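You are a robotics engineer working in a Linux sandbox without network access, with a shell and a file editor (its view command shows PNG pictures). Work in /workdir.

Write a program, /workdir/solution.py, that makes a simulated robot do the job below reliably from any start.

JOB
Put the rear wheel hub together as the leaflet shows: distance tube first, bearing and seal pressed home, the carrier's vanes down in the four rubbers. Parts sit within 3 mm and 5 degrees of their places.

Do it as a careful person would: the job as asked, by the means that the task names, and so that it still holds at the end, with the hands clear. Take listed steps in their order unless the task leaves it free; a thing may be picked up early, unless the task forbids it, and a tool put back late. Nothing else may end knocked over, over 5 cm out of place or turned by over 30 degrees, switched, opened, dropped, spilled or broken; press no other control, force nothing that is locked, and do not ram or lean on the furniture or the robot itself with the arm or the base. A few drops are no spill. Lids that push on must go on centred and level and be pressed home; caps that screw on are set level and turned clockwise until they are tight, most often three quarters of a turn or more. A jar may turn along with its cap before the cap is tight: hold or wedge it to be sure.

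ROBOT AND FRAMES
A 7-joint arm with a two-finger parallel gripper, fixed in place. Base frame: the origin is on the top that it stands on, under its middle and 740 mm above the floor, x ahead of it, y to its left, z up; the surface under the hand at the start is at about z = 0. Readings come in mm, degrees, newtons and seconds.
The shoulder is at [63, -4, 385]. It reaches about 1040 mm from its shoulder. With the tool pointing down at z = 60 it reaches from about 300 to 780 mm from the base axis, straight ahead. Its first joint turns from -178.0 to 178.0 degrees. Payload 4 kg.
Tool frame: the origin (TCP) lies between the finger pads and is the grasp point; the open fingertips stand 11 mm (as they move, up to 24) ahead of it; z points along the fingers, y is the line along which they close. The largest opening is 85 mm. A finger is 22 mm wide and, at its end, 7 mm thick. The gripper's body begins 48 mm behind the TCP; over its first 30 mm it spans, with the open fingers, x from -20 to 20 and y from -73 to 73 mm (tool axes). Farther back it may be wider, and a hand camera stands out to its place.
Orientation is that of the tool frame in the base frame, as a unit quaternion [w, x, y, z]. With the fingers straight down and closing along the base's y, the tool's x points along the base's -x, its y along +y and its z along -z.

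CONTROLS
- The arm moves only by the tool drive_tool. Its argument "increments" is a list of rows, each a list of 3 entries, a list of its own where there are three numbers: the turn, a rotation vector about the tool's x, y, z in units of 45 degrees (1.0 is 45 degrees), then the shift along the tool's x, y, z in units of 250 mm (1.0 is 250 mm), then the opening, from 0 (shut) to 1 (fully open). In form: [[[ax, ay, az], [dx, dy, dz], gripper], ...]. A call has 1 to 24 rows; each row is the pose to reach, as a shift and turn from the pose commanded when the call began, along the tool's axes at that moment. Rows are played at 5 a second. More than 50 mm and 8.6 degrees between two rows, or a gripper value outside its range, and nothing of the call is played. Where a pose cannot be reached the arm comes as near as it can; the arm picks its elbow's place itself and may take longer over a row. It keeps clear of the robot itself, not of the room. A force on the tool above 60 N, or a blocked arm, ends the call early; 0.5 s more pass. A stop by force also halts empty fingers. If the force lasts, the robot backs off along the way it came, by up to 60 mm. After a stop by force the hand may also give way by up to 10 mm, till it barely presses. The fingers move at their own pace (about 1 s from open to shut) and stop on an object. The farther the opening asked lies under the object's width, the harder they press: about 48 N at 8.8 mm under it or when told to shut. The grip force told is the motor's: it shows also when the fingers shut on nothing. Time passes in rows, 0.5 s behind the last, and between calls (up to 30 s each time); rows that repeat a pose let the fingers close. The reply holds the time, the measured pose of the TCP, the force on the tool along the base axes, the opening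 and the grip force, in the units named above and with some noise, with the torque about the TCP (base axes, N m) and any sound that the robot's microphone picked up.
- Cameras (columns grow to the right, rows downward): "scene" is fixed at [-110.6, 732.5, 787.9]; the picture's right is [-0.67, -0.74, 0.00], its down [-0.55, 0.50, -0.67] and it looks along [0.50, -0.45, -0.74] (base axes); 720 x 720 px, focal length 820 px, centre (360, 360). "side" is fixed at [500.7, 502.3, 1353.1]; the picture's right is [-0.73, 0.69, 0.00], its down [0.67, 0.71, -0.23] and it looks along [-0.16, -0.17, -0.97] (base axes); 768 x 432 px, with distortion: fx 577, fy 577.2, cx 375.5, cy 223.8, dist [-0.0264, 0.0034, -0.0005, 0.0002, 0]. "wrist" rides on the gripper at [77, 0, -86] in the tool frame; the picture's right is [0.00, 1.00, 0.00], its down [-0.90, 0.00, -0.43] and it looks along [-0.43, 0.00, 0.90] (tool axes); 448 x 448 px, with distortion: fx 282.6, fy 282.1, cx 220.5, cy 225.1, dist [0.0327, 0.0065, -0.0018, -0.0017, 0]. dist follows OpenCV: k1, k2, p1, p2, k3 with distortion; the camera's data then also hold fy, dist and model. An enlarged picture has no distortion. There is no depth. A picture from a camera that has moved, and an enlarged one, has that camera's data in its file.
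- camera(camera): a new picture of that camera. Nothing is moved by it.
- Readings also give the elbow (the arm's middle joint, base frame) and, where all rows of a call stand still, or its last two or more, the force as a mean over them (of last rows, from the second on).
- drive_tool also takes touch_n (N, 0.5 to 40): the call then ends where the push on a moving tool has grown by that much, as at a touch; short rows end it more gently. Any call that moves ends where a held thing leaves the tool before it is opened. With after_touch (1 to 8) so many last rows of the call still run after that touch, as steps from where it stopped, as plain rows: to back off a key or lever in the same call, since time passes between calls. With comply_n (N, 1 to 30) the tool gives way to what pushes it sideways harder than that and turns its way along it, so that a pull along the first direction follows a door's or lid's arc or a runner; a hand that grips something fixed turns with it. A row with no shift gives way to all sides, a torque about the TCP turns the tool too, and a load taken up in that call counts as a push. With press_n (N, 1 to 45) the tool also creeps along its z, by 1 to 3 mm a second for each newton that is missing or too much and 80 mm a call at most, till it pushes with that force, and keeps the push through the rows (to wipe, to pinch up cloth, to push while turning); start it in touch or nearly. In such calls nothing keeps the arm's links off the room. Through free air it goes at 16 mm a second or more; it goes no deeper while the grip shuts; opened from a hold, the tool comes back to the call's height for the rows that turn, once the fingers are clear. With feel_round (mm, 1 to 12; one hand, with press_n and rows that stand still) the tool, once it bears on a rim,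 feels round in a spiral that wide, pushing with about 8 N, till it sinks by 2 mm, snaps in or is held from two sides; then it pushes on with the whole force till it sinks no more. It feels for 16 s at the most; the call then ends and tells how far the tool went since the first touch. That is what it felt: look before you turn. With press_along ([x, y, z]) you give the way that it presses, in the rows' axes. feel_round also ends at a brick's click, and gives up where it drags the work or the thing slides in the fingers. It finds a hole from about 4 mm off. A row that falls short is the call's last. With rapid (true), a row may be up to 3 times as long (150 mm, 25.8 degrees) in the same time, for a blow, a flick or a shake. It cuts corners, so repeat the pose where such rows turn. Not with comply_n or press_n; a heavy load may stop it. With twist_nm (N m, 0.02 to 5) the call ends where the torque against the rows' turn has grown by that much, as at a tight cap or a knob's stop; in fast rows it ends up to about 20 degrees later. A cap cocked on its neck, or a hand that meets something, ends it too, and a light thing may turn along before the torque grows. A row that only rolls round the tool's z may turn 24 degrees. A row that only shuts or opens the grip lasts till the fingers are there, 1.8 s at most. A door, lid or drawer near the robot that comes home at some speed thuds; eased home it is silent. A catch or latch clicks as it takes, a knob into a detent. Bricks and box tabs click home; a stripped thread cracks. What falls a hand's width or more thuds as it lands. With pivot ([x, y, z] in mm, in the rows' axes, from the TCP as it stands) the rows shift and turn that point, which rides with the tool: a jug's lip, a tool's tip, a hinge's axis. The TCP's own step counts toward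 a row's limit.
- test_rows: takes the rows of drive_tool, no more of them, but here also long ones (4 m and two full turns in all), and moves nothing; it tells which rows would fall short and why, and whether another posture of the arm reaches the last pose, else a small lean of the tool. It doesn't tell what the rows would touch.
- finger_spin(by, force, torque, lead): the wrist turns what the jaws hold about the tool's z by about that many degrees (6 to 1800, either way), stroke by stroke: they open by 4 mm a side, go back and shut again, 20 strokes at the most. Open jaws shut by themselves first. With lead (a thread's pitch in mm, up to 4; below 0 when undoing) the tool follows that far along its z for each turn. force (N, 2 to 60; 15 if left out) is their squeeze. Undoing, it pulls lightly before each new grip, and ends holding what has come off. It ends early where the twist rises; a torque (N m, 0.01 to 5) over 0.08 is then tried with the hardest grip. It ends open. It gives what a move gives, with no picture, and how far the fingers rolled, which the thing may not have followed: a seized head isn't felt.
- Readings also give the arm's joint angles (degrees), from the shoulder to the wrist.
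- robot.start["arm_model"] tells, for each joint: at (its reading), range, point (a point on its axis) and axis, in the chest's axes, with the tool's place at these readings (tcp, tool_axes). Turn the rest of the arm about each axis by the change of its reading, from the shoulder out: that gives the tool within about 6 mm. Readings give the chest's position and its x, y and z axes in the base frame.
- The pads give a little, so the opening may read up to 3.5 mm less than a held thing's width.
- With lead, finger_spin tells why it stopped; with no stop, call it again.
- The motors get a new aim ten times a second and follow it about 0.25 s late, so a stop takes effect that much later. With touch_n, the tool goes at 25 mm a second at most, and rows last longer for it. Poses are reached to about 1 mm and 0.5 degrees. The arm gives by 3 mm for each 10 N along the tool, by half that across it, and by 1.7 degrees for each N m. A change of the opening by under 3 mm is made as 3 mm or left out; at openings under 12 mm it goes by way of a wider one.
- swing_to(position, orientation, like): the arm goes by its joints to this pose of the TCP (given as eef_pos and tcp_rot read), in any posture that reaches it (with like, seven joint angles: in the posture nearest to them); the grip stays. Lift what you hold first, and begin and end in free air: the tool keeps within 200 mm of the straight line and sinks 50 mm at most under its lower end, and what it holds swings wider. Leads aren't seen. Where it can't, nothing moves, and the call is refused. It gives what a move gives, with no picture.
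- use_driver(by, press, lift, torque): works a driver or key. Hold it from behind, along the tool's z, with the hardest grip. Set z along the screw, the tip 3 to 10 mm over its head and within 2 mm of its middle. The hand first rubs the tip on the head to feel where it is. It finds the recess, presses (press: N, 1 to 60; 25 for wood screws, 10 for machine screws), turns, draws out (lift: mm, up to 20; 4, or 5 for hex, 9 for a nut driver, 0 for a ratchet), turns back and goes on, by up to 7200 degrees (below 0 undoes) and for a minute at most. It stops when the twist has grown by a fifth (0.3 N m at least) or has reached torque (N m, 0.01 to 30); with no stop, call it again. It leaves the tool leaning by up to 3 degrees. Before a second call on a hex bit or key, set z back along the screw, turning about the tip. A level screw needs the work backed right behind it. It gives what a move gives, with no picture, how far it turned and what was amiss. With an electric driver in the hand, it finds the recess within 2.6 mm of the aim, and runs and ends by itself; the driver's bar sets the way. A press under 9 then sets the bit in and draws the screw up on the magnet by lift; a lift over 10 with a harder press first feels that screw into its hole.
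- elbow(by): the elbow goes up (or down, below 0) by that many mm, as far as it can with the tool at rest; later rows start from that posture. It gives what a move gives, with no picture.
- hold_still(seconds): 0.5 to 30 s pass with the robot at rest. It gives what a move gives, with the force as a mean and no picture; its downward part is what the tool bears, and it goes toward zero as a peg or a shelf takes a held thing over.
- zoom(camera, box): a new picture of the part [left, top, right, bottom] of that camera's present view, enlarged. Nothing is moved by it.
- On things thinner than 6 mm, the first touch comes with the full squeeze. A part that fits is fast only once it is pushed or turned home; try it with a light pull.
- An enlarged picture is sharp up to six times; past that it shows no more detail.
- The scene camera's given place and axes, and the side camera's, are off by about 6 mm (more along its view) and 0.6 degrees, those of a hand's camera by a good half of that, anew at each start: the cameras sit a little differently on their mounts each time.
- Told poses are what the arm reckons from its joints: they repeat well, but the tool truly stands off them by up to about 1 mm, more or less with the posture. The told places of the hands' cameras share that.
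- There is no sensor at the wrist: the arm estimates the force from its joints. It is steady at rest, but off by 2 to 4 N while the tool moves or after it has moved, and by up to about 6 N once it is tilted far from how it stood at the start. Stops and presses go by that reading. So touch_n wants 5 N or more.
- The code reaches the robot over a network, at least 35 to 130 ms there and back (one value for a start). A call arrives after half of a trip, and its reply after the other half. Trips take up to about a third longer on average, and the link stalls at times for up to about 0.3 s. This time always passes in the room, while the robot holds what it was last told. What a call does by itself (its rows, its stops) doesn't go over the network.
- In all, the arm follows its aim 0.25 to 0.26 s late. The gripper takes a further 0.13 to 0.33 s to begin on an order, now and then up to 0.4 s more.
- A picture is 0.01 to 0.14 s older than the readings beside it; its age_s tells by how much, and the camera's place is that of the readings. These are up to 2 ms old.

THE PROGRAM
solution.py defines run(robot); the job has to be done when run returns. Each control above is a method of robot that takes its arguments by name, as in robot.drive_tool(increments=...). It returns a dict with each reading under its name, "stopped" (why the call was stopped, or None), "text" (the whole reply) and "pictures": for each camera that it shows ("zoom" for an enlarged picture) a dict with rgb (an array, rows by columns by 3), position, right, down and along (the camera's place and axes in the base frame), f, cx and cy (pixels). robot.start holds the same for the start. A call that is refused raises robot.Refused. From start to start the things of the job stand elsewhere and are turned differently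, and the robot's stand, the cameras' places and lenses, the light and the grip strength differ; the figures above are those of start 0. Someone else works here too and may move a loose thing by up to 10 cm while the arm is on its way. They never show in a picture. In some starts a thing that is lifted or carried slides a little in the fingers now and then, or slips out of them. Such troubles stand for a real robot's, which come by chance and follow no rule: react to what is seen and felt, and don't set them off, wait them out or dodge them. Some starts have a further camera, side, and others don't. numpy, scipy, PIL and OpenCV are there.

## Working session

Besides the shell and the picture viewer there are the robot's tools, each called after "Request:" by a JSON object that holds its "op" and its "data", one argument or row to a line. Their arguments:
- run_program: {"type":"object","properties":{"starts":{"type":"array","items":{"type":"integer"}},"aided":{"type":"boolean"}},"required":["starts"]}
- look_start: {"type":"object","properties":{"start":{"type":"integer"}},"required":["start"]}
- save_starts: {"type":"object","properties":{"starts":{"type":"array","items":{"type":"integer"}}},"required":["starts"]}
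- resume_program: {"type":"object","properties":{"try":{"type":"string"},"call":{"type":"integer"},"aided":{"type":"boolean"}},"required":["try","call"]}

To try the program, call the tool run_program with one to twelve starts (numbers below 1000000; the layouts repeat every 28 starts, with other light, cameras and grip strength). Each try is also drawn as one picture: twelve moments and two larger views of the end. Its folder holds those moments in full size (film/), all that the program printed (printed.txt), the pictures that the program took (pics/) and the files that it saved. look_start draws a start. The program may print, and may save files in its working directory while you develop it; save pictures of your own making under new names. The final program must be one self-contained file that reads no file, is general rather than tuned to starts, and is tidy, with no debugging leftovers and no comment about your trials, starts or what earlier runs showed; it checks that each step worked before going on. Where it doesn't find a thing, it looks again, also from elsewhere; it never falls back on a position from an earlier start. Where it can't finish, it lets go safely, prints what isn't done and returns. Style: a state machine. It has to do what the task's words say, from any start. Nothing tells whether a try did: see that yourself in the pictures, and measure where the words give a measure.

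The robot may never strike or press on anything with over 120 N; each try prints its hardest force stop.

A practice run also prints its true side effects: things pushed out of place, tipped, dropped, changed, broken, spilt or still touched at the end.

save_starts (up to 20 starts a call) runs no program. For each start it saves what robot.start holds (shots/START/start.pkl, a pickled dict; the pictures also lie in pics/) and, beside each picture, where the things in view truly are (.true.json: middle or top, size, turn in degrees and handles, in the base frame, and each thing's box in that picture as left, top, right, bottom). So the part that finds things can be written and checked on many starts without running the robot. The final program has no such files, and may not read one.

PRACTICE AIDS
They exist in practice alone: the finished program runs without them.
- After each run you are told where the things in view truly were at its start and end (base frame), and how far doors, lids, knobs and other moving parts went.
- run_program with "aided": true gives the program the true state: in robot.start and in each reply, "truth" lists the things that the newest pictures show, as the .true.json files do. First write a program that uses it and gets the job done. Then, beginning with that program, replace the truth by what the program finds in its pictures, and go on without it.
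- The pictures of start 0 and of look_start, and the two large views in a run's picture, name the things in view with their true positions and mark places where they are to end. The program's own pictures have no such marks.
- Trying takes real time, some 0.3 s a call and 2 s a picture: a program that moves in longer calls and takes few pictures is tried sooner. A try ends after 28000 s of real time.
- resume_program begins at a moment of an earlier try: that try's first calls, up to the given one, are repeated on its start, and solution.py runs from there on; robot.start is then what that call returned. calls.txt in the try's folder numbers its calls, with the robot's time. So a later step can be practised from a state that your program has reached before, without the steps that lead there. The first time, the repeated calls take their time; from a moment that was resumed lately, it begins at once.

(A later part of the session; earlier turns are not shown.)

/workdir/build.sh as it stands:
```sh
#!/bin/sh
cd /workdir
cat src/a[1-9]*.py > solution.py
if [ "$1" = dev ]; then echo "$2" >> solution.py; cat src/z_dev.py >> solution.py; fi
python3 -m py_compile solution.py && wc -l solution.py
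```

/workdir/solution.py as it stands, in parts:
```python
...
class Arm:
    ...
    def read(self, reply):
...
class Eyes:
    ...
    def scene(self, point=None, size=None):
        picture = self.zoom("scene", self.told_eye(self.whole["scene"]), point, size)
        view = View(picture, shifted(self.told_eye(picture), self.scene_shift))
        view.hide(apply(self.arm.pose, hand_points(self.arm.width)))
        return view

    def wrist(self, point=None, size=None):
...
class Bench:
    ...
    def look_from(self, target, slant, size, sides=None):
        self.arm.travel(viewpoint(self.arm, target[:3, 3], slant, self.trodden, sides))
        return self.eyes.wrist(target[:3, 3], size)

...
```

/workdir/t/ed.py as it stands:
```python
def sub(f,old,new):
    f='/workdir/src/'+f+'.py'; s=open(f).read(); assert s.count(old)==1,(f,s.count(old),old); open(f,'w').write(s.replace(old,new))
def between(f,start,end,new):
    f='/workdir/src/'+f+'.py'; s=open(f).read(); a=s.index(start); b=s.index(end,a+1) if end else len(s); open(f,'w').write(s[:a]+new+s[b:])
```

```bash
cd /workdir && cat src/a9_job.py
```

```text
# ---------------------------------------------------------------- the state machine

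MOST_SETBACKS = 8           # for each part
MOST_PARKINGS = 12
MOST_SEARCHES = 3
MOST_PRESSES = 2
HEAVY_REACH = 805.0         # farther out the shoulder cannot lift the carrier
# A part that catches on the rim of its seat is tried again so far along the tool's x and y.
NUDGES = ((0, 0), (-0.7, 0), (-0.4, 0.6), (-0.4, -0.6), (0.4, 0.6), (0.4, -0.6), (-1.3, 0))


class Job:
    """Each state is a method that returns the next state."""

    def __init__(self, robot):
        self.arm = Arm(robot)
        self.eyes = Eyes(robot, self.arm)
        self.bench = Bench(self.arm, self.eyes)
        # The last two arise where a picture shows too little to fit anything to.
        self.troubles = (Setback, robot.Refused, ValueError, cv2.error)
        self.todo = list(LEAFLET_ORDER)
        self.calibrated = False
        self.setbacks = 0
        self.place = None       # where the part stands on the bench
        self.grasp = None
        self.taken_at = None    # the tool's pose when it took the part
        self.held = None        # the part's pose in the tool frame
        self.parking = None     # where to stand the part, to take it anew
        self.space = None       # the free room on the way there
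        self.seat = 0           # which of the part's seats it goes into
        self.grip_setbacks = 0
        self.catches = 0
        self.parkings = 0
        self.searches = 0
        self.failed_grasps = []
        self.presses = 0        # since the part was let go in its seat
        self.pressed = False    # whether the last press brought it home
        self.astray = False     # whether it may have been left anywhere on the hub
        self.stray = None
        self.giving_up = False
        self.pockets = set()    # those whose rubbers are pressed home

    @property
    def part(self):
        return self.todo[0]

    def run(self):
        closing = {self.put_back: self.set_down, self.set_down: self.withdraw, self.withdraw: None}
        state = self.find_hub
        while state:
            try:
                state = state()
            except self.troubles as trouble:
                print(f"Setback in {state.__name__}: {trouble}.")
                self.setbacks += 1
                state = (closing.get(state, self.withdraw) if self.giving_up else
                         self.recover if self.setbacks <= MOST_SETBACKS else self.give_up)
        missing = ", ".join(part.name for part in self.todo)
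        print(f"Not done: {missing}." if missing else "The hub is put together.")

    def find_hub(self):
        self.bench.find_hub([HUB])
        return self.calibrate

    def calibrate(self):
        self.bench.calibrate_wrist()
        self.calibrated = True
        return self.inspect_hub

    def inspect_hub(self):
        """Sees from above whether the present part is seated, astray on the hub, or neither."""
        part, bench = self.part, self.bench
        capped = CARRIER not in self.todo or (part is CARRIER and self.pressed)
        view = bench.view_hub([CAPPED_HUB] if capped else [HUB] + [CAPPED_HUB] * (part is CARRIER))
        if part is RUBBER:
            seated = self.presses and self.seat in bench.filled_pockets(view)
        else:
            seated = (self.presses or self.astray) and bench.shows_in_hub(view, part)
        if seated and self.pressed:
            bench.note_tidy(view)
            return self.tick_off
        if seated and self.presses < MOST_PRESSES:
            return self.press_home
        if self.pressed:
            raise Setback("it does not show in its seat")
        if not (self.presses or self.astray):
            bench.note_tidy(view)
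        self.presses, self.stray = 0, bench.stray_in(view, part)
        return self.find_part if self.stray is None else self.take_off_hub

    def tick_off(self):
        part = self.todo.pop(0)
        print(f"The {part.name} is in its place.")
        if part is RUBBER:
            self.pockets.add(self.seat)
        self.setbacks = self.parkings = self.searches = self.presses = 0
        self.astray = self.pressed = False
        return self.find_part if self.todo else self.withdraw

    def take_off_hub(self):
        """Takes a part that lies astray on the hub, by what stands above all that belongs there."""
        arm, part = self.arm, self.part
        middle, across, width = self.stray
        outwards = heading(middle - self.bench.top[:3, 3])
        radius = apart(pose_of(middle), self.bench.top)
        floor = max(part.entry, RUBBER.home * (part is RUBBER)) + 1
        flat_seal = part is SEAL and width > 28
        if self.bench.shape is CAPPED_HUB and radius > 28:
            # On the sprocket the fingers have to pass by the boss.
            middle = middle + unit(outwards) * max((48 if flat_seal else 38) - radius, 0)
            floor, across = (SPROCKET_HEIGHT if flat_seal else NUT_HEIGHT) + 1.5, outwards + 90
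        tool = min((pose_of([*middle[:2], floor + fingertip(0)], pointing_down(across + turn))
                    for turn in (-90, 90)), key=arm.strain)
        arm.opening = min(max(width, part.width) + 24, WIDEST)
        arm.travel(raised(tool, 65))
        if arm.lower(tool[2, 3]) > 2:
            arm.lift(4)
        arm.grip(SEAL_SQUASHED if flat_seal else 0)
        arm.lift(30, step=6)
        if arm.width < 4 or arm.squeeze < 1.5:
            print(f"The {part.name} could not be taken off the hub.")
            return self.find_part
        arm.load = arm.width
        return self.put_back

    def find_part(self):
        self.arm.rise(SAFE_HEIGHT + 30 * self.arm.flipped)
        self.arm.unflip()
        self.arm.opening = WIDEST
        self.place = self.bench.find(self.part)
        self.grip_setbacks = self.catches = 0
        return self.feel_fingers if self.place is None else self.plan_grasp

    def feel_fingers(self):
        """A part that is nowhere to be seen may be caught on a finger."""
        self.arm.grip(0)
        if self.arm.width > 4 and self.taken_at is not None:
            self.arm.load = self.arm.width
            return self.put_back
        print(f"The {self.part.name} is nowhere to be seen.")
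        self.searches += 1
        self.arm.opening = WIDEST
        return self.inspect_hub if self.searches < MOST_SEARCHES else self.give_up

    def open_seats(self):
        return {index: seat for index, seat in enumerate(self.bench.seats(self.part))
                if self.part is not RUBBER or index not in self.pockets}

    def plan_grasp(self):
        """Chooses how to take the part, and where to stand it if that grip cannot put it in."""
        def further_cost(grasp, held):
            failures = sum(abs(wrap(grasp.yaw - other.yaw)) < 20
                           and abs(grasp.pitch - other.pitch) < 8 for other in self.failed_grasps)
            return 5 * failures ** 2 + (
                choose_placing(self.arm, self.open_seats(), held)[0] if grasp.direct else 0)

        space = self.bench.room_round(self.part, self.place)
        self.grasp = choose_grasp(self.arm, space, self.part, self.place, further_cost)
        if self.grasp is None:
            raise Setback("it is out of reach")
        self.parking = None
        return self.approach if self.grasp.direct else self.plan_parking

    def plan_parking(self):
        held = inverse(self.grasp.tool(self.part, self.place)) @ self.place
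        self.space, places = self.bench.room_to_park(self.part, self.place)
        self.parking = choose_parking(self.arm, self.space, self.part, self.grasp, held, places)
        if self.parking is None:
            raise Setback("there is no room to take it anew")
        return self.approach

    def approach(self):
        """Brings the open fingers round the part, looking again on the way down."""
        arm, part = self.arm, self.part
        top = 2 * middle_of(part, self.place)[2]

        def over_part(gap):
            tool = self.grasp.tool(part, self.place)
            return raised(tool, top + gap - apply(tool, finger_corners(arm.opening))[:, 2].min())

        gaps = (max(72 - top, 20), 8)
        self.failed_grasps.append(self.grasp)   # until it proves good
        arm.opening = self.grasp.opening
        arm.travel(over_part(gaps[0]))
        for gap in gaps:
            if gap != gaps[0] and arm.lower(over_part(gap)[2, 3]) > 3:
                raise Setback("the hand met something on the way down")
            if stands(self.place):
                self.place, score = self.bench.measure(part, self.place, 5)
                if score < 0.25:
                    self.failed_grasps.pop()
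                    raise Setback("it is no longer where it was")
            arm.settle(over_part(gap))
        if arm.lower(self.grasp.tool(part, self.place)[2, 3]) > 2:
            raise Setback("the fingers met something beside it")
        return self.take

    def take(self):
        self.arm.grip(self.grasp.shut)
        self.taken_at, self.stray, self.astray = self.arm.pose, None, False
        self.held = inverse(self.arm.pose) @ self.place
        self.arm.load = self.grasp.width
        self.arm.check_hold()
        self.failed_grasps = []
        self.bench.forget(self.place)
        too_far = np.hypot(*self.arm.pose[:2, 3]) - HEAVY_REACH
        if self.part is CARRIER and too_far > 0:
            inwards = too_far * unit(heading(-self.arm.pose[:, 3]))
            self.arm.move(raised(shifted(self.arm.aim, inwards), 3), step=6)
        self.arm.lift(15, step=8)
        return self.carry

    def look_in_hand(self, size):
        """Updates how the part is held; returns the view, with the part hidden."""
        top = (self.arm.pose @ self.held)[:3, 3]
        view = self.eyes.wrist(top - [0, 0, self.part.height / 3], size)
        pose, score = fit_held(view, self.part, view.tool @ self.held)
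        if score < 0.3:
            raise Setback("it cannot be made out in the hand")
        self.held = inverse(view.tool) @ pose
        view.hide_part(self.part, pose)
        return view

    def carry(self):
        if self.parking is not None:
            return self.park
        self.arm.rise(CARRY_HEIGHT)
        self.look_in_hand(2 * self.part.radius + 50)
        strain, self.seat = choose_placing(self.arm, self.open_seats(), self.held)
        if not np.isfinite(strain):
            raise Setback("the hand cannot bring it to its seat")
        return self.align

    def tool_at(self, top):
        """The tool's pose that has the part over its seat, with its top at this height."""
        seat = raised(self.bench.seats(self.part)[self.seat], top - self.part.home)
        return seat @ inverse(self.held) @ pose_of([*NUDGES[self.catches % len(NUDGES)], 0])

    def align(self):
        """Sees the part and the hub in one picture and brings the one over the other."""
        arm, part = self.arm, self.part
        hover = max(part.entry, RUBBER.home * bool(self.pockets)) + part.height + 8
        # The carrier would hide the hub, so the hub is seen from beside it.
        tool = self.tool_at(hover + 12)
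        back = (65 - self.grasp.pitch) * (part is CARRIER)
        arm.travel(shifted(tool, -back * unit(heading(tool[:, 0]))), CARRY_HEIGHT)
        if part is CARRIER:
            view = self.eyes.wrist(self.bench.hub[:3, 3], 170)
            view.hide_part(part, view.tool @ self.held)
            if not self.bench.refit_hub(view, 5):
                raise Setback("the hub is not where it was")
        for _ in range(4):
            arm.settle(self.tool_at(hover))
            view = self.look_in_hand(2 * part.radius + 90)
            if part is not CARRIER and not self.bench.refit_hub(view, 4):
                raise Setback("the hub is not where it was")
            if part is COLLAR:
                self.bench.refit_hub(view, 0.6, SEAL)
            if apart(self.tool_at(hover), arm.pose) < 1.4:
                arm.settle(self.tool_at(hover))
                return self.insert
        raise Setback("it does not come to rest over its seat")

    def insert(self):
        """Lowers the part as far as the fingers can follow it."""
        arm, part = self.arm, self.part
        finger_drop = -apply(inverse(self.held), finger_corners(arm.width))[:, 2].min()
        top = max(part.home - 1, part.entry + part.clearance + finger_drop)
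        height = self.tool_at(top)[2, 3]
        way_in = part.entry + part.height - top
        for push in part.pushes:
            left = arm.lower(height - 1.2, touch=push, step=min(push / 4, 4)) - 1.2
            if not 1.5 < left < way_in + 1:
                break
        if left < max(1.8, way_in / 2):
            return self.let_go
        self.catches += 1
        if self.catches % len(NUDGES) == 0:
            raise Setback("it does not go into its seat")
        return self.align

    def release(self, margin):
        """Opens by a margin and lifts off. A finger that stands in the seal goes to its middle."""
        self.arm.load = None
        self.arm.grip(self.arm.width + (6.4 if self.arm.width < 14 else margin))
        self.arm.lift(self.part.depth + 12)

    def let_go(self):
        self.release(8)
        return self.press_home

    def park(self):
        """Stands the part on the bench, to take it anew."""
        tool = self.parking @ inverse(self.held)
        height = choose_height(self.arm, self.space, self.part, self.held, tool,
                               SAFE_HEIGHT if self.grasp.tipping else CARRY_HEIGHT)
        self.arm.travel(raised(tool, 65), height)
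        if not 2 < self.arm.lower(tool[2, 3] - 8) < (25 if self.grasp.tipping else 16):
            raise Setback("it does not meet the bench where it should")
        self.release(self.grasp.opening - self.arm.width)
        self.bench.leads.append((1.0, self.part, self.parking))
        self.parkings += 1
        return self.inspect_hub if self.parkings < MOST_PARKINGS else self.give_up

    def press_home(self):
        """Presses on the part with the fingertips, harder till it is at its height or snaps."""
        arm, part = self.arm, self.part
        seat = self.bench.seats(part)[self.seat if part is RUBBER else 0]
        tip = fingertip(part.press_opening)
        yaws = (heading(seat[:, 0]) + np.array([-90, 90]) if part is RUBBER
                else tilt_and_yaw(arm.aim)[1] + np.arange(0, 360, 30))
        tools = [pose_of(seat[:3, 3] + [0, 0, tip + 32], pointing_down(yaw)) for yaw in yaws]
        tool = min(tools, key=lambda tool: arm.strain(tool)
                   + np.linalg.norm(tool[:3, 0] - arm.aim[:3, 0]))
        arm.rise(tool[2, 3])
        arm.opening = part.press_opening
        arm.move(tool)
        arm.settle(tool)
        arm.heard = ""
        self.presses += 1
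        if arm.lower(part.home + tip - 4.5) < 2:
            self.presses = MOST_PRESSES
            raise Setback("the fingers do not feel it in its seat")
        for force in part.press_forces:
            proud = arm.press(force) - tip - part.home
            if "snap" in arm.heard or proud < (-2 if part.snaps else 1):
                break
        arm.lift(25)
        if proud > (2 if "snap" in arm.heard else 0.7 if part.snaps else 1.5):
            raise Setback(f"it stands {proud:.1f} mm proud")
        self.pressed = True
        return self.inspect_hub

    def recover(self):
        """Goes on with a part that is still held; else clears the hand and looks anew."""
        self.arm.grip(self.arm.opening)
        self.pressed = False
        if self.arm.holding:
            self.grip_setbacks += 1
            return self.carry if self.grip_setbacks < 2 and self.stray is None else self.put_back
        if self.arm.load is not None or self.presses:
            self.bench.fallen[self.part] = [upright([*self.arm.pose[:2, 3], 0])]
            self.astray = True
        self.arm.load = None
        self.arm.grip(max(self.arm.opening, self.arm.width + 6))
        self.arm.rise(SAFE_HEIGHT)
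        return self.inspect_hub if self.calibrated else self.find_hub

    def put_back(self):
        """Brings the part back over the place that it was taken from."""
        self.arm.travel(raised(self.taken_at, 80), CARRY_HEIGHT)
        return self.set_down

    def set_down(self):
        """Lowers the part till it touches, however it is held, and lets go."""
        arm = self.arm
        arm.lower(arm.pose[2, 3] + 2 - apply(arm.pose, finger_corners(arm.width))[:, 2].min())
        self.release(20)
        self.bench.fallen[self.part] = [upright([*arm.pose[:2, 3], 0])]
        self.parkings += 1
        self.giving_up |= self.parkings >= MOST_PARKINGS
        return self.withdraw if self.giving_up else self.inspect_hub

    def give_up(self):
        self.giving_up = True
        return self.put_back if self.arm.holding else self.withdraw

    def withdraw(self):
        if self.arm.load is not None:
            self.release(20)
        self.arm.rise(SAFE_HEIGHT)


def run(robot):
    Job(robot).run()
```

```bash
cd /workdir && cat src/a8_bench.py
```

```text
# ---------------------------------------------------------------- keeping track of the bench

SPOTTING_ORDER = (CARRIER, RUBBER, COLLAR, BEARING, SEAL, TUBE)
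WORKING_RADIUS = 600.0      # the job's parts lie this near to the hub
PLAN_HALF = 90              # how far round the hub's axis strays are looked for
QUARTERS = ((0, 0), (0, 1), (1, 0), (1, 1))
# Spin, TCP height, pitch and the hub's x and y in the tool frame.
CALIBRATION_VIEWS = ((0, 200, 0, 0, 0), (0, 125, 0, 0, 0), (90, 125, 0, 0, 0), (90, 190, 0, 45, 50),
                     (-90, 190, 0, 45, -50), (-90, 125, 0, 0, 0), (0, 150, -22, 0, 0))


class Bench:
    """What is known of the hub and of the loose parts, and the looks that find it out."""

    def __init__(self, arm, eyes):
        self.arm, self.eyes = arm, eyes
        self.shape = HUB
        self.hub = upright([*arm.pose[:2, 3], HUB.height])  # its x points into a pocket
        self.wood = {}
        self.leads = []         # likely places of loose parts, as (score, part, pose)
        self.stood = []         # places where things were seen standing on the bench
        self.flown = [self.hub[:2, 3]]      # the hand's start, and where the hub seemed to be
        self.fallen = {}        # kinds of part that may have fallen over, and near where
        self.views = []
        self.tidy = None        # the hub from above, when nothing lay astray on it

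    @property
    def top(self):
        """The hub's pose at the height of its present top."""
        return raised(self.hub, self.shape.height - HUB.height)

    @property
    def trodden(self):
        """Places between which there are no walls, though there may be no bench either."""
        return self.stood + self.flown

    def look_from(self, target, slant, size, sides=None):
        self.arm.travel(viewpoint(self.arm, target[:3, 3], slant, self.trodden, sides))
        return self.eyes.wrist(target[:3, 3], size)

    def stations(self):
        """Places to look from: the hub, then a ring round it."""
        outwards = heading(self.hub[:3, 3] - SHOULDER)
        ring = [shifted(self.hub, 270 * unit(outwards + turn)) for turn in range(30, 390, 60)]
        return [self.hub] + [place for place in ring if apart(place, pose_of(SHOULDER)) > 200
                             and abs(heading(place[:3, 3] - SHOULDER)) < LEFTMOST]

    # The hub

    def find_hub(self, shapes):
        """Spots the hub in either camera and confirms it from close by."""
        for station in [None] + self.stations():
            views = [] if station is None else [self.look_from(station, 15, 700)]
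            for view in [self.eyes.scene()] + views:
                found = spot(view, wood_tint(view), shapes, self.hub[:3, 3], 800)
                for _, self.shape, lead in [find for find in found if find[0] > 0.3][:2]:
                    if self.confirm_hub(lead):
                        return
        raise Setback("the hub is nowhere to be seen")

    def confirm_hub(self, lead):
        self.flown.append(lead[:2, 3])
        view = self.look_from(lead, 20, 420)
        wood = wood_tint(view)
        for score, _, top in spot(view, wood, [self.shape], lead[:3, 3], 140)[:1]:
            if score > 0.3:
                self.hub = pose_of([*top[:2, 3], HUB.height], self.hub[:3, :3])
                self.stood.append(top[:2, 3])
                self.wood.setdefault("wrist", wood)
                return True
        return False

    def calibrate_wrist(self):
        """Finds the wrist camera's true mount from several views of the hub."""
        views, hubs, misses = [], [], 0
        outwards = heading(self.hub[:3, 3] - SHOULDER)
        for spin, height, pitch, x, y in CALIBRATION_VIEWS:
            rotation = pointing_down(outwards + spin, pitch)
            tool = pose_of([*self.hub[:2, 3], height] - rotation @ [x, y, 0], rotation)
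            if self.arm.strain(tool) < 10:
                self.arm.travel(tool, 125 if views else SAFE_HEIGHT)
                view = self.eyes.wrist(self.hub[:3, 3], 150)
                hub, score = fit_hub_freely(view, self.hub)
                if score > 0.4:
                    views.append(view)
                    hubs.append(hub)
                elif (misses := misses + 1) > 1:
                    raise Setback("the hub is not where it was")
        if len(views) < 4:
            raise Setback("the hand cannot look at the hub from enough sides")
        mount, middle = calibrate(views, hubs, self.eyes.told_mount)
        self.hub = upright(middle)
        for view in views:
            view.eye = view.tool @ mount
        errors = [apart(fit_standing(view, HUB, self.hub, 3)[0], self.hub) for view in views]
        if np.mean(errors) > 0.6:
            raise Setback("the views of the hub do not agree")
        self.eyes.mount = mount

    def refit_hub(self, view, slack, guide=None, turn_slack=6):
        """Updates the hub's pose from a close view of its top, or of a part that sits in it.

        Tells whether the hub is in the view.
        """
        guide = guide or self.shape
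        pose, score = fit_standing(view, guide, raised(self.hub, guide.home - HUB.height), slack)
        if score < 0.36:
            return False
        if guide is HUB:
            turned, score = fit_turn(view, RIBS, pose, turn_slack)
            if score > 0.4:
                pose = turned
        self.hub = raised(pose, HUB.height - guide.home)
        return True

    def view_hub(self, shapes):
        """A view straight down on the hub, wherever it stands and whichever shape it has now."""
        for _ in range(2):
            view = self.look_from(self.top, 0, 190)
            for self.shape in shapes:
                if self.refit_hub(view, 8, turn_slack=46):
                    return view
            self.find_hub(shapes)
        raise Setback("the hub cannot be made out")

    def seats(self, part):
        """The poses that a part may have in the finished hub."""
        turns = range(0, 360, 90 if part in (RUBBER, CARRIER) else 15)
        offset = pose_of([POCKET_RADIUS * (part is RUBBER), 0, part.home - HUB.height])
        return [self.hub @ upright([0, 0, 0], turn) @ offset for turn in turns]

    def filled_pockets(self, view):
        """Which pockets look dark from above, beside the hub's rim."""
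        def light(pose, points):
            pixels = view.project(apply(pose, points))
            return np.median(sample(view.logs.mean(axis=2), pixels[None]))

        rim = light(self.hub, ring_outline(59.5, 0)[:, 0])
        lobe = ring_outline(6, 0, (1, 17))[:, 0]
        return {index for index, seat in enumerate(self.seats(RUBBER))
                if max(light(seat, lobe), light(seat, lobe * [1, -1, 1])) < rim - 0.8}

    def shows_in_hub(self, view, part):
        """Whether a round part shows on the hub's axis, at about its height."""
        seat = self.seats(part)[0]
        pose, score = fit_standing(view, part, seat, 2)
        face = view.project(apply(pose, ring_outline(np.mean(part.face), 0)))
        if part is SEAL and sample(colours(view, self.wood["wrist"])["red"], face).mean() < 0.4:
            return False
        return score > (0.56 if part is CARRIER else 0.68) and apart(pose, seat) < 2.5

    def plan_of(self, view, image):
        """An image of a view from above, redrawn in the hub's own axes at 1 mm a pixel."""
        return sample(image, view.project(apply(self.top, level_grid([0, 0], PLAN_HALF, 1, 0))))

    def note_tidy(self, view):
        self.tidy = self.plan_of(view, blurred(view.logs, 0.9)), self.plan_of(view, view.clear)

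    def stray_in(self, view, part):
        """Where a part has come to lie on the hub: its middle, the heading across it, its width."""
        now, (before, clear) = self.plan_of(view, blurred(view.logs, 0.9)), self.tidy
        mask = clear * self.plan_of(view, view.clear) > 0.9
        now -= np.median((now - before)[mask], axis=0)
        near = np.ones((3, 3))
        change = np.maximum(now - cv2.dilate(before, near), cv2.erode(before, near) - now)
        mask &= change.max(axis=2) > 0.25
        if part is SEAL:
            mask &= self.plan_of(view, colours(view, self.wood["wrist"])["red"]) > 0.5
        mask = cv2.circle(np.zeros(mask.shape, np.uint8), (PLAN_HALF,) * 2, PLAN_HALF, 1, -1) & mask
        for step, size in ((cv2.MORPH_OPEN, 2), (cv2.MORPH_CLOSE, 9)):
            mask = cv2.morphologyEx(mask, step, np.ones((size, size)))
        contours = cv2.findContours(mask, cv2.RETR_EXTERNAL, cv2.CHAIN_APPROX_SIMPLE)[0]
        for contour in sorted(contours, key=cv2.contourArea)[-1:]:
            middle, (length, width), turn = cv2.minAreaRect(contour)
            middle = np.subtract(middle, PLAN_HALF)
            if cv2.contourArea(contour) > 130 and np.linalg.norm(middle) < HUB.radius:
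                across = heading(self.hub[:, 0]) + turn + 90 * (width < length)
                return apply(self.top, [*middle, 0]), across, min(length, width)
        return None

    # The loose parts

    def note(self, view, camera, middle, half):
        """Adds what a view shows to the leads, and returns those finds, best first."""
        clear = view.clear.copy()
        view.hide_part(self.shape, self.top)
        view.hide(box_corners(*PLATE))
        found = spot(view, self.wood[camera], SPOTTING_ORDER, middle[:3, 3], half, self.fallen)
        view.clear = clear
        found = [find for find in found if find[0] > 0.24
                 and HUB.radius < apart(find[2], self.hub) < WORKING_RADIUS]
        self.stood += [pose[:2, 3] for score, _, pose in found if score > 0.62 and stands(pose)
                       and outside(pose[:, 3], self.stood) > 1]
        found = [find for find in found if outside(find[2][:, 3], self.trodden) < STRAY + 50]
        self.leads += found
        return sorted(found, key=lambda find: -find[0])

    def survey(self, station):
        """Looks over the bench with both cameras."""
        self.note(self.look_from(station, 15, 700), "wrist", station, 400)
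        view = self.eyes.scene()
        wood = self.wood.setdefault("scene", wood_tint(view))
        for score, _, top in spot(view, wood, [self.shape], self.hub[:3, 3], 50)[:1]:
            self.eyes.scene_shift += (score > 0.35) * (self.top - top)[:3, 3]
        for quarter in QUARTERS:
            self.note(self.eyes.scene(quarter), "scene", self.hub, WORKING_RADIUS)
            if station is not self.hub:
                self.note(self.eyes.wrist(quarter), "wrist", station, 400)

    def forget(self, place, part=None):
        self.leads = [lead for lead in self.leads
                      if apart(lead[2], place) > 30 or part not in (None, lead[1])]

    def fit(self, view, part, guess, slack):
        """Fits a part by its edges, or a fallen round one by its patch of colour."""
        if part is RUBBER or stands(guess):
            return fit_standing(view, part, guess, slack)
        tip = 90 if lean_of(guess) > 45 else 180
        fits = [(pose, score) for score, pose in spot_blobs(
                    view, colours(view, self.wood["wrist"]), part, tip)
                if np.linalg.norm(middle_of(part, pose) - middle_of(part, guess)) < slack + 3]
        return max(fits, key=lambda fit: fit[1], default=(guess, 0))

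    def measure(self, part, guess, slack):
        """A resting part's exact pose as seen from where the hand is, and its score."""
        view = self.eyes.wrist(middle_of(part, guess), max(2 * part.radius, part.height) + 50)
        pose, score = self.fit(view, part, guess, slack)
        if part is CARRIER:
            pose, nuts = fit_turn(view, NUTS, pose)
            score = min(score + 0.15, nuts + 0.1)
        return pose, score

    def confirm(self, part, lead, sides):
        """The exact pose of the part at a lead, or None if it is not there."""
        self.views = [self.look_from(lead, CAMERA_SLANT, 340, sides)]
        guesses = [pose for _, kind, pose in self.note(self.views[0], "wrist", lead, 165)
                   if kind is part and np.linalg.norm(
                       middle_of(part, pose) - middle_of(part, lead)) < 35]
        fits = sorted((self.measure(part, guess, 6) for guess in guesses[:4]),
                      key=lambda fit: -fit[1])
        for pose, score in fits:
            if score > part.sure and stands(pose) and not (part is RUBBER and part in self.fallen):
                return pose
        fits = [(pose, score) for pose, score in fits if score > 0.3]
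        return self.confirm_fallen(part, lead, fits) if fits and part in self.fallen else None

    def confirm_fallen(self, part, lead, fits):
        """Decides how a part lies by a second view: along a rubber's slot, else from above."""
        middle = pose_of(middle_of(part, fits[0][0]))
        clear_side = heading((self.views[0].eye - middle)[:, 3])
        along_slot = [side for side in heading(fits[0][0][:, 1]) + np.array([-90, 90])
                      if abs(wrap(side - clear_side)) < 110]
        view = (self.look_from(middle, CAMERA_SLANT, 120, along_slot) if part is RUBBER
                else self.look_from(middle, 0, 120))
        refits = [(*self.fit(view, part, pose, 4), score) for pose, score in fits]
        pose, *scores = max(refits, key=lambda refit: sum(refit[1:]))
        if np.mean(scores) < (0.55 if part is RUBBER else 0.4):
            return None
        if part is RUBBER:
            return with_bridge_placed(view, pose)
        # On its edge a round part looks alike from both sides; the lead tells how it was set down.
        reversed_ = lean_of(pose) > 45 and pose[:3, 2] @ lead[:3, 2] < 0
        return turned_over(part, pose) if reversed_ else pose

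    def shows_back(self, part, pose):
        """Whether it is the bearing with its shield up, where the leaflet shows its balls."""
        view = self.views[0]
        ring = view.project(apply(pose, ring_outline(SHIELD_RADIUS, 0)))
        green = sample(tints(view.logs) - self.wood["wrist"], ring)[..., 0]
        return part is BEARING and stands(pose) and np.median(green) < -0.15

    def sides_for(self, part, lead, again):
        """Where to look at a lead from, or None for any side. Close by, the hub may hide it."""
        hub_side = heading((self.hub - lead)[:, 3]) + np.array([0, -30, 30])
        close = apart(lead, self.hub) < HUB.radius + part.radius + 25
        if close and (again or part in self.fallen):
            return hub_side + 180
        return hub_side if again else None

    def find(self, part):
        """The part's pose, or None. Follows the leads and surveys the bench when they run out.

        A good lead that comes up again gets a second look, from another side.
        """
        followed = []

        def looks_at(pose):
            return sum(apart(pose, other) < 30 for other in followed)

        for station in [None, *self.fallen.get(part, ()), *self.stations()]:
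            if station is not None:
                self.survey(station)
            for _ in range(4):
                leads = [(score - apart(pose, self.hub) / 3000, pose)
                         for score, kind, pose in self.leads
                         if kind is part and looks_at(pose) <= (score > 0.5)]
                if not leads:
                    break
                _, lead = max(leads, key=lambda lead: lead[0])
                self.forget(lead, part)
                pose = self.confirm(part, lead, self.sides_for(part, lead, looks_at(lead)))
                if pose is not None:
                    self.stood += [pose[:2, 3]] * int(stands(pose))
                    return turned_over(part, pose) if self.shows_back(part, pose) else pose
                followed.append(lead)
        self.fallen.setdefault(part, [])
        return None

    def free_space(self, views, middle, half, part, pose):
        """The room that is free once a part is taken. Shiny parts can look like the bench."""
        shiny = [(kind, lead) for score, kind, lead in self.leads
                 if kind in (TUBE, COLLAR) and score > 0.6 and apart(lead, pose) > 25]
        return FreeSpace(views, self.wood["wrist"], middle[:3, 3], half, (self.shape, self.top),
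                         shiny, without=(part, pose))

    def room_round(self, part, pose):
        """The free room round a part that has just been found; a fallen one needs more."""
        if stands(pose):
            self.views.append(self.look_from(pose, 0, 380))
        else:
            along = 90 * unit(next(grips_of(part, pose))[0].yaw)
            self.views += [self.look_from(shifted(pose, side * along), 0, 700) for side in (-1, 1)]
        return self.free_space(self.views, pose, 180 if stands(pose) else 290, part, pose)

    def room_to_park(self, part, pose):
        """The free room round the hub, and the places in it for a part, as (point, room)."""
        between = shifted(self.hub, 150 * unit(heading((pose - self.hub)[:, 3])))
        views = self.views + [self.look_from(target, 0, 700) for target in (between, self.hub)]
        space = self.free_space(views, self.hub, 450, part, pose)
        points = level_grid(self.hub[:3, 3], 300, 25, 0).reshape(-1, 3)
        points = points[[outside(point, self.stood) < 10 for point in points]]
        room = np.minimum(space.seen_gaps(points), space.solid_gaps(points) - 15) - part.radius
        return space, [(points[index], room[index])
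                       for index in np.argsort(-room) if room[index] > 10]
```

```bash
cd /workdir && cat src/a4_view.py; cat runs/064_start215/calls.txt | head -20; head -30 runs/064_start215/log.txt
```

```text
# ---------------------------------------------------------------- pictures

def blurred(image, sigma):
    return cv2.GaussianBlur(image, (0, 0), sigma)


def sample(image, pixels, blend=cv2.INTER_LINEAR):
    """The image's values at an array of pixel positions with two leading axes."""
    pixels = np.clip(pixels, -99, 9999).astype(np.float32)
    return cv2.remap(image, pixels[..., 0], pixels[..., 1], blend)


def slopes(logs, sigma):
    """Steps in brightness and in warmth, along the columns and along the rows."""
    smooth = blurred(np.dstack([logs.mean(axis=2), logs[..., 2] - logs[..., 0]]), sigma)
    return [2.5 * sigma * np.gradient(smooth, axis=axis) for axis in (1, 0)]


def edge_field(logs, sigma):
    """Per pixel the doubled direction of its edge, of length 0 (none) to 1 (clear)."""
    across, down = slopes(logs, sigma)
    xx, yy, xy = ((a * b).sum(axis=2) for a, b in ((across, across), (down, down), (across, down)))
    return np.dstack([xx - yy, 2 * xy]) / (xx + yy + 0.13 ** 2)[..., None]


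class View:
    """A picture without distortion, and where it was taken from."""

    def __init__(self, picture, eye, tool=None):
        self.rgb, self.eye, self.tool = picture["rgb"], eye, tool
        self.focal = picture["f"]
        self.centre = np.array([picture["cx"], picture["cy"]]) - 0.5
        self.logs = np.log(self.rgb.astype(np.float32) + 6)
        self.clear = np.zeros(self.rgb.shape[:2], np.float32)
        self.clear[3:-3, 3:-3] = 1

    def pixels_of(self, local):
        return self.centre + self.focal * local[..., :2] / np.maximum(local[..., 2:], 1)

    def project(self, points):
        return self.pixels_of(apply(inverse(self.eye), points))

    def point_at(self, pixel, height):
        ray = self.eye[:3, :3] @ np.append((pixel - self.centre) / self.focal, 1)
        return self.eye[:3, 3] + ray * (height - self.eye[2, 3]) / ray[2]

    def scale_at(self, point):
        """Pixels per mm at a point."""
        return self.focal / max(apply(inverse(self.eye), point)[2], 1)

    def hide(self, points):
        """Marks what a convex body covers as not to be looked at."""
        pixels = np.clip(self.project(points), -2e4, 2e4).astype(np.int32)
        cv2.fillConvexPoly(self.clear, cv2.convexHull(pixels), 0)

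    def hide_part(self, part, pose):
        for body in bodies_of(part):
            self.hide(apply(pose, body))

    def sees(self, points):
        return sample(self.clear, self.project(points).reshape(1, -1, 2))[0] > 0.9


class Eyes:
    """Takes views with the scene camera and with the wrist camera."""

    def __init__(self, robot, arm):
        self.robot, self.arm = robot, arm
        self.whole = {name: robot.camera(camera=name)["pictures"][name]
                      for name in ("scene", "wrist")}
        self.told_mount = inverse(arm.pose) @ self.told_eye(self.whole["wrist"])
        self.mount = self.told_mount
        self.scene_shift = np.zeros(3)

    @staticmethod
    def told_eye(picture):
        axes = np.array([picture[key] for key in ("right", "down", "along")], float)
        return pose_of(picture["position"], Rotation.from_matrix(axes.T).as_matrix())

    def zoom(self, camera, eye, point, size):
        """A picture of so many mm round a point. With no size, the point is given in
        shares of the whole picture, and the picture covers a good quarter of that."""
        whole = View(self.whole[camera], eye)
        limit = np.array(whole.rgb.shape[1::-1])
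        half, middle = limit.min() / 2 - 0.01, limit / 2
        if size is not None:
            half = np.clip(whole.scale_at(point) * size / 2, half / 6, half)
            middle = whole.project(point)
        elif point is not None:
            half, middle = 0.58 * half, limit * point
        middle = np.clip(middle, half, limit - half)
        box = [*(middle - half).tolist(), *(middle + half).tolist()]
        return self.robot.zoom(camera=camera, box=box)["pictures"]["zoom"]

    def scene(self, point=None, size=None):
        picture = self.zoom("scene", self.told_eye(self.whole["scene"]), point, size)
        view = View(picture, shifted(self.told_eye(picture), self.scene_shift))
        view.hide(apply(self.arm.pose, hand_points(self.arm.width)))
        return view

    def wrist(self, point=None, size=None):
        picture = self.zoom("wrist", self.arm.pose @ self.mount, point, size)
        # The camera's axes are told with more digits than the tool's quaternion.
        tool = pose_of(self.arm.pose[:3, 3],
                       (self.told_eye(picture) @ inverse(self.told_mount))[:3, :3])
        view = View(picture, tool @ self.mount, tool)
        for box in finger_boxes(self.arm.width):
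            view.hide(apply(tool, box_corners(*box)))
        return view


1 0.1 s camera
2 0.1 s camera
3 0.2 s zoom
4 1.6 s drive_tool
5 2.8 s drive_tool
6 3.9 s drive_tool
7 4.0 s zoom
8 5.8 s drive_tool
9 7.3 s drive_tool
10 8.2 s elbow
11 8.9 s drive_tool
12 9.0 s zoom
13 9.0 s zoom
14 10.3 s drive_tool
15 13.4 s drive_tool
16 14.3 s elbow
17 15.8 s drive_tool
18 17.0 s drive_tool
19 17.1 s zoom
20 17.1 s zoom
   0.0 FIND_HUB distance tube call 2
   1.6    ~ ELBOW drive_tool over 45 [98 30  2 77 -1 74 71]
   1.6    ~ drive_tool heard  stop stopped in row 4: the arm was blocked (arm near the robot's body); the commanded pose is now the measured one w 85.3 [-2.5, 501.2, 350.6]
   1.6 !! SETBACK a move was stopped in row 4: the arm was blocked (arm near the robot's body); the commanded pose is now the measured one
   1.6 RECOVER distance tube call 4
   2.8    ~ ELBOW drive_tool over 45 [99 30  3 77 -1 74 71]
   2.8    grip (85.0,) w 85.3 f 0 
   3.9    ~ ELBOW drive_tool over 45 [99 30  3 77 -1 74 71]
   3.9    grip (91.3,) w 85.3 f 0 
   3.9 FIND_HUB distance tube call 6
   8.9    travel [ -6.3 525.4 300.2] y97.2 l5.1 q [105  38  15  72  -9  76   7]
  15.8    ~ ELBOW drive_tool over 17 [ 85  21   2 101   0  59  45]
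  17.0    ~ ELBOW drive_tool over 27 [ 87  15  -3 111   1  55  50]
  17.0    travel [ 62.5 362.1 300.4] y140.5 l0.2 q [ 87  15  -3 111   1  55  50]
  18.9    ~ ELBOW drive_tool over 20 [ 85  20   4 104  -2  54  26]
  20.6    ~ ELBOW drive_tool over 10 [84 24 11 97 -6 54  5]
  20.6    travel [166.2 455.9 299.9] y76.7 l4.9 q [84 24 11 97 -6 54  5]
  20.6 CALIBRATE distance tube call 23
  21.6    ~ ELBOW elbow over 10 [84 24 11 97 -6 54  5]
  22.7    ~ ELBOW drive_tool over 15 [ 84  22  10 101  -4  58   4]
  23.6    ~ ELBOW elbow over 14 [ 84  22  10 100  -4  58   4]
  24.9    travel [159.2 411.  199.7] y76.4 l0.2 q [ 83  31  10 108  -8  42   7]
  27.1    travel [158.6 410.1 124.6] y76.4 l0.2 q [ 81  40   7 111  -9  30   8]
  32.4    travel [159.1 410.8 124.9] y166.3 l0.3 q [ 74  40  -4 111   5  30  85]
  32.4 !! SETBACK the hub is not where it was
  32.4 RECOVER distance tube call 33
  34.3    grip (85.0,) w 85.3 f 0 
  35.5    grip (91.3,) w 85.3 f 0 
  38.6 FIND_HUB distance tube call 37
  41.9    ~ ELBOW drive_tool over 15 [ 83  20   9 104  -4  49  24]
```

```bash
cd /workdir && cp -r src src_bak10 && python3 - <<'E'
exec(open('/workdir/t/ed.py').read())
sub('a8_bench','''            views = [] if station is None else [self.look_from(station, 15, 700)]
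            for view in [self.eyes.scene()] + views:
''','''            nearby = self.eyes.wrist() if station is None else self.look_from(station, 15, 700)
            for view in (self.eyes.scene(), nearby):
''')
E
./build.sh dev "STOP=1" && grep -n "STOP" solution.py | head
```

```text
2175 solution.py
1932:STOP=1
2142:if globals().get('STOP'):
2144:    Job.tick_off = lambda self: _ih(self) and (self.withdraw if len(self.todo) <= 9 - STOP else self.find_part)
```

Request:
{"op": "run_program", "data": {
  "starts": [215,47,96],
  "aided": true
}}

```text
start 215: the program ran to its end; ended at 137 s after 120 calls; force stops 0; side effects: none; picture: runs/065_start215/film.png
truly, at the start (base frame, mm): rear wheel hub middle [159.0, 407.0, 39.0], turned 89.0 degrees; long distance tube middle [274.0, 326.0, 28.0], turned 178.0 degrees; sprocket carrier middle [159.0, 585.0, 27.0], turned -178.0 degrees; gold axle collar middle [349.0, 405.0, 13.0], turned 38.0 degrees; black damper rubber middle [293.0, 238.0, 14.0], turned -42.0 degrees; black damper rubber middle [193.0, 24.0, 14.0], turned 94.0 degrees; black damper rubber middle [119.0, 238.0, 14.0], turned 88.0 degrees; black damper rubber middle [183.0, 159.0, 14.0], turned -121.0 degrees; wheel bearing middle [289.0, 544.0, 6.0], turned -91.0 degrees; brown dust seal middle [196.0, 765.0, 5.0], turned -80.0 degrees; leaflet middle [-83.0, 485.0, 133.0], turned 104.0 degrees
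truly, at the end (base frame, mm): rear wheel hub middle [159.0, 407.0, 39.0], turned 89.0 degrees; long distance tube middle [159.0, 407.0, 42.0], turned -165.0 degrees; sprocket carrier middle [159.0, 585.0, 27.0], turned -178.0 degrees; gold axle collar middle [349.0, 405.0, 13.0], turned 38.0 degrees; black damper rubber middle [293.0, 238.0, 14.0], turned -42.0 degrees; black damper rubber middle [193.0, 24.0, 14.0], turned 94.0 degrees; black damper rubber middle [119.0, 238.0, 14.0], turned 88.0 degrees; black damper rubber middle [183.0, 159.0, 14.0], turned -121.0 degrees; wheel bearing middle [289.0, 544.0, 6.0], turned -91.0 degrees; brown dust seal middle [196.0, 765.0, 5.0], turned -80.0 degrees; leaflet middle [-83.0, 485.0, 133.0], turned 104.0 degrees
Not done: bearing, rubber, rubber, rubber, rubber, sprocket carrier, dust seal, collar.
clock 137 calls 120 pics 35 real 112

start 47: the program ran to its end; ended at 126 s after 100 calls; force stops 0; side effects: none; picture: runs/065_start47/film.png
truly, at the start (base frame, mm): rear wheel hub middle [159.0, 407.0, 39.0], turned 89.0 degrees; long distance tube middle [274.0, 326.0, 28.0], turned 178.0 degrees; sprocket carrier middle [159.0, 585.0, 27.0], turned -178.0 degrees; gold axle collar middle [349.0, 405.0, 13.0], turned 38.0 degrees; black damper rubber middle [293.0, 238.0, 14.0], turned -42.0 degrees; black damper rubber middle [193.0, 24.0, 14.0], turned 94.0 degrees; black damper rubber middle [119.0, 238.0, 14.0], turned 88.0 degrees; black damper rubber middle [183.0, 159.0, 14.0], turned -121.0 degrees; wheel bearing middle [289.0, 544.0, 6.0], turned -91.0 degrees; brown dust seal middle [196.0, 765.0, 5.0], turned -80.0 degrees; leaflet middle [-83.0, 485.0, 133.0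], turned 104.0 degrees
truly, at the end (base frame, mm): rear wheel hub middle [159.0, 407.0, 39.0], turned 89.0 degrees; long distance tube middle [159.0, 408.0, 42.0], turned -159.0 degrees; sprocket carrier middle [159.0, 585.0, 27.0], turned -178.0 degrees; gold axle collar middle [349.0, 405.0, 13.0], turned 38.0 degrees; black damper rubber middle [293.0, 238.0, 14.0], turned -42.0 degrees; black damper rubber middle [193.0, 24.0, 14.0], turned 94.0 degrees; black damper rubber middle [119.0, 238.0, 14.0], turned 88.0 degrees; black damper rubber middle [183.0, 159.0, 14.0], turned -121.0 degrees; wheel bearing middle [289.0, 544.0, 6.0], turned -91.0 degrees; brown dust seal middle [196.0, 765.0, 5.0], turned -80.0 degrees; leaflet middle [-83.0, 485.0, 133.0], turned 104.0 degrees
Not done: bearing, rubber, rubber, rubber, rubber, sprocket carrier, dust seal, collar.
clock 126 calls 100 pics 26 real 102

start 96: the program ran to its end; ended at 121 s after 102 calls; force stops 0; side effects: none; picture: runs/065_start96/film.png
truly, at the start (base frame, mm): rear wheel hub middle [251.0, 407.0, 39.0], turned 19.0 degrees; long distance tube middle [412.0, 611.0, 28.0], turned -58.0 degrees; sprocket carrier middle [199.0, 700.0, 27.0], turned -105.0 degrees; gold axle collar middle [247.0, 137.0, 13.0], turned 37.0 degrees; black damper rubber middle [114.0, 387.0, 14.0], turned 6.0 degrees; black damper rubber middle [280.0, 228.0, 14.0], turned 67.0 degrees; black damper rubber middle [383.0, 194.0, 14.0], turned -13.0 degrees; black damper rubber middle [391.0, 349.0, 14.0], turned -7.0 degrees; wheel bearing middle [345.0, 582.0, 6.0], turned -178.0 degrees; brown dust seal middle [351.0, 648.0, 5.0], turned 179.0 degrees; leaflet middle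 [-89.0, 462.0, 133.0], turned 100.0 degrees
truly, at the end (base frame, mm): rear wheel hub middle [251.0, 407.0, 39.0], turned 19.0 degrees; long distance tube middle [250.0, 407.0, 42.0], turned -61.0 degrees; sprocket carrier middle [199.0, 700.0, 27.0], turned -105.0 degrees; gold axle collar middle [247.0, 137.0, 13.0], turned 37.0 degrees; black damper rubber middle [114.0, 387.0, 14.0], turned 6.0 degrees; black damper rubber middle [280.0, 228.0, 14.0], turned 67.0 degrees; black damper rubber middle [383.0, 194.0, 14.0], turned -13.0 degrees; black damper rubber middle [391.0, 349.0, 14.0], turned -7.0 degrees; wheel bearing middle [345.0, 582.0, 6.0], turned -178.0 degrees; brown dust seal middle [351.0, 648.0, 5.0], turned 179.0 degrees; leaflet middle [-89.0, 462.0, 133.0], turned 100.0 degrees
Not done: bearing, rubber, rubber, rubber, rubber, sprocket carrier, dust seal, collar.
clock 121 calls 102 pics 27 real 102
```

```bash
cd /workdir && for s in 215 47 96; do echo == $s; grep -n "SETBACK\|stop\b" runs/065_start$s/log.txt | cut -c1-200 | head; head -8 runs/065_start$s/log.txt | cut -c1-150; done; ./build.sh && awk 'length>100{print FILENAME": "FNR}' src/a*.py; python3 /tmp/unused.py
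```

```text
== 215
9:  14.8    ~ drive_tool heard  stop stopped in row 1: the arm was blocked (arm near the robot's body); the commanded pose is now the measured one w 85.3 [166.7, 454.1, 300.2]
10:  14.8 !! SETBACK a move was stopped in row 1: the arm was blocked (arm near the robot's body); the commanded pose is now the measured one
22:  20.4    ~ drive_tool heard  stop stopped in row 3: the arm was blocked (arm near the robot's body); the commanded pose is now the measured one w 85.3 [164.2, 431.8, 299.5]
23:  20.4 !! SETBACK a move was stopped in row 3: the arm was blocked (arm near the robot's body); the commanded pose is now the measured one
35:  26.0    ~ drive_tool heard  stop stopped in row 3: the arm was blocked (arm near the robot's body); the commanded pose is now the measured one w 85.3 [166.5, 437.4, 299.6]
36:  26.0 !! SETBACK a move was stopped in row 3: the arm was blocked (arm near the robot's body); the commanded pose is now the measured one
   0.0 FIND_HUB distance tube call 2
  10.1    ~ ELBOW drive_tool over 18 [ 91  29  22  90 -13  60  41]
  10.9    ~ ELBOW elbow over 17 [ 90  29  22  90 -13  60  41]
  13.2    ~ ELBOW drive_tool over 21 [88 24 16 98 -8 54  8]
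  13.2    travel [166.7 454.  300.2] y76.8 l5.0 q [88 24 16 98 -8 54  8]
  13.2 CALIBRATE distance tube call 13
  14.1    ~ ELBOW elbow over 21 [88 24 16 98 -8 54  8]
  14.8    ~ ELBOW drive_tool over 21 [88 24 16 98 -8 54  8]
== 47
   0.0 FIND_HUB distance tube call 2
  13.4    travel [159.5 457.1 300.6] y77.9 l5.0 q [78 24  2 97 -1 54  1]
  13.4 CALIBRATE distance tube call 11
  16.1    travel [162.5 422.2 200.2] y76.2 l0.2 q [ 78  32   2 106  -2  42   1]
  18.1    travel [162.8 422.2 125.1] y76.1 l0.3 q [ 77  40   2 109  -2  31   1]
  23.1    travel [162.8 422.2 125.5] y166.2 l0.2 q [ 66  42 -15 108  19  32  73]
  27.1    travel [194.4 362.3 190. ] y166.2 l0.2 q [ 56  30 -18 115  16  37  81]
  39.7    travel [162.7 422.4 125.4] y-13.6 l0.2 q [ 87  41  16 109 -20  32 -72]
== 96
   0.0 FIND_HUB distance tube call 2
  12.8    travel [277.9 446.  299.6] y63.7 l4.9 q [74 28 15 92 -8 57  7]
  12.8 CALIBRATE distance tube call 12
  17.0    travel [246.5 410.3 199.8] y65.5 l0.2 q [ 74  34  13 103 -10  44   9]
  19.2    travel [246.6 410.2 125.1] y65.5 l0.2 q [ 73  42  11 106 -13  34  12]
  23.9    travel [246.4 410.2 125.3] y155.6 l0.0 q [ 56  43 -13 105  16  34  76]
  27.0    travel [266.9 346.3 190. ] y155.6 l0.0 q [ 46  32 -17 112  15  39  83]
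  40.2    travel [184.6 383.4 190.1] y-24.6 l0.2 q [ 82  30  14 113 -11  38 -86]
1931 solution.py
unused ['_', '__init__']
undefined ['trouble']
```

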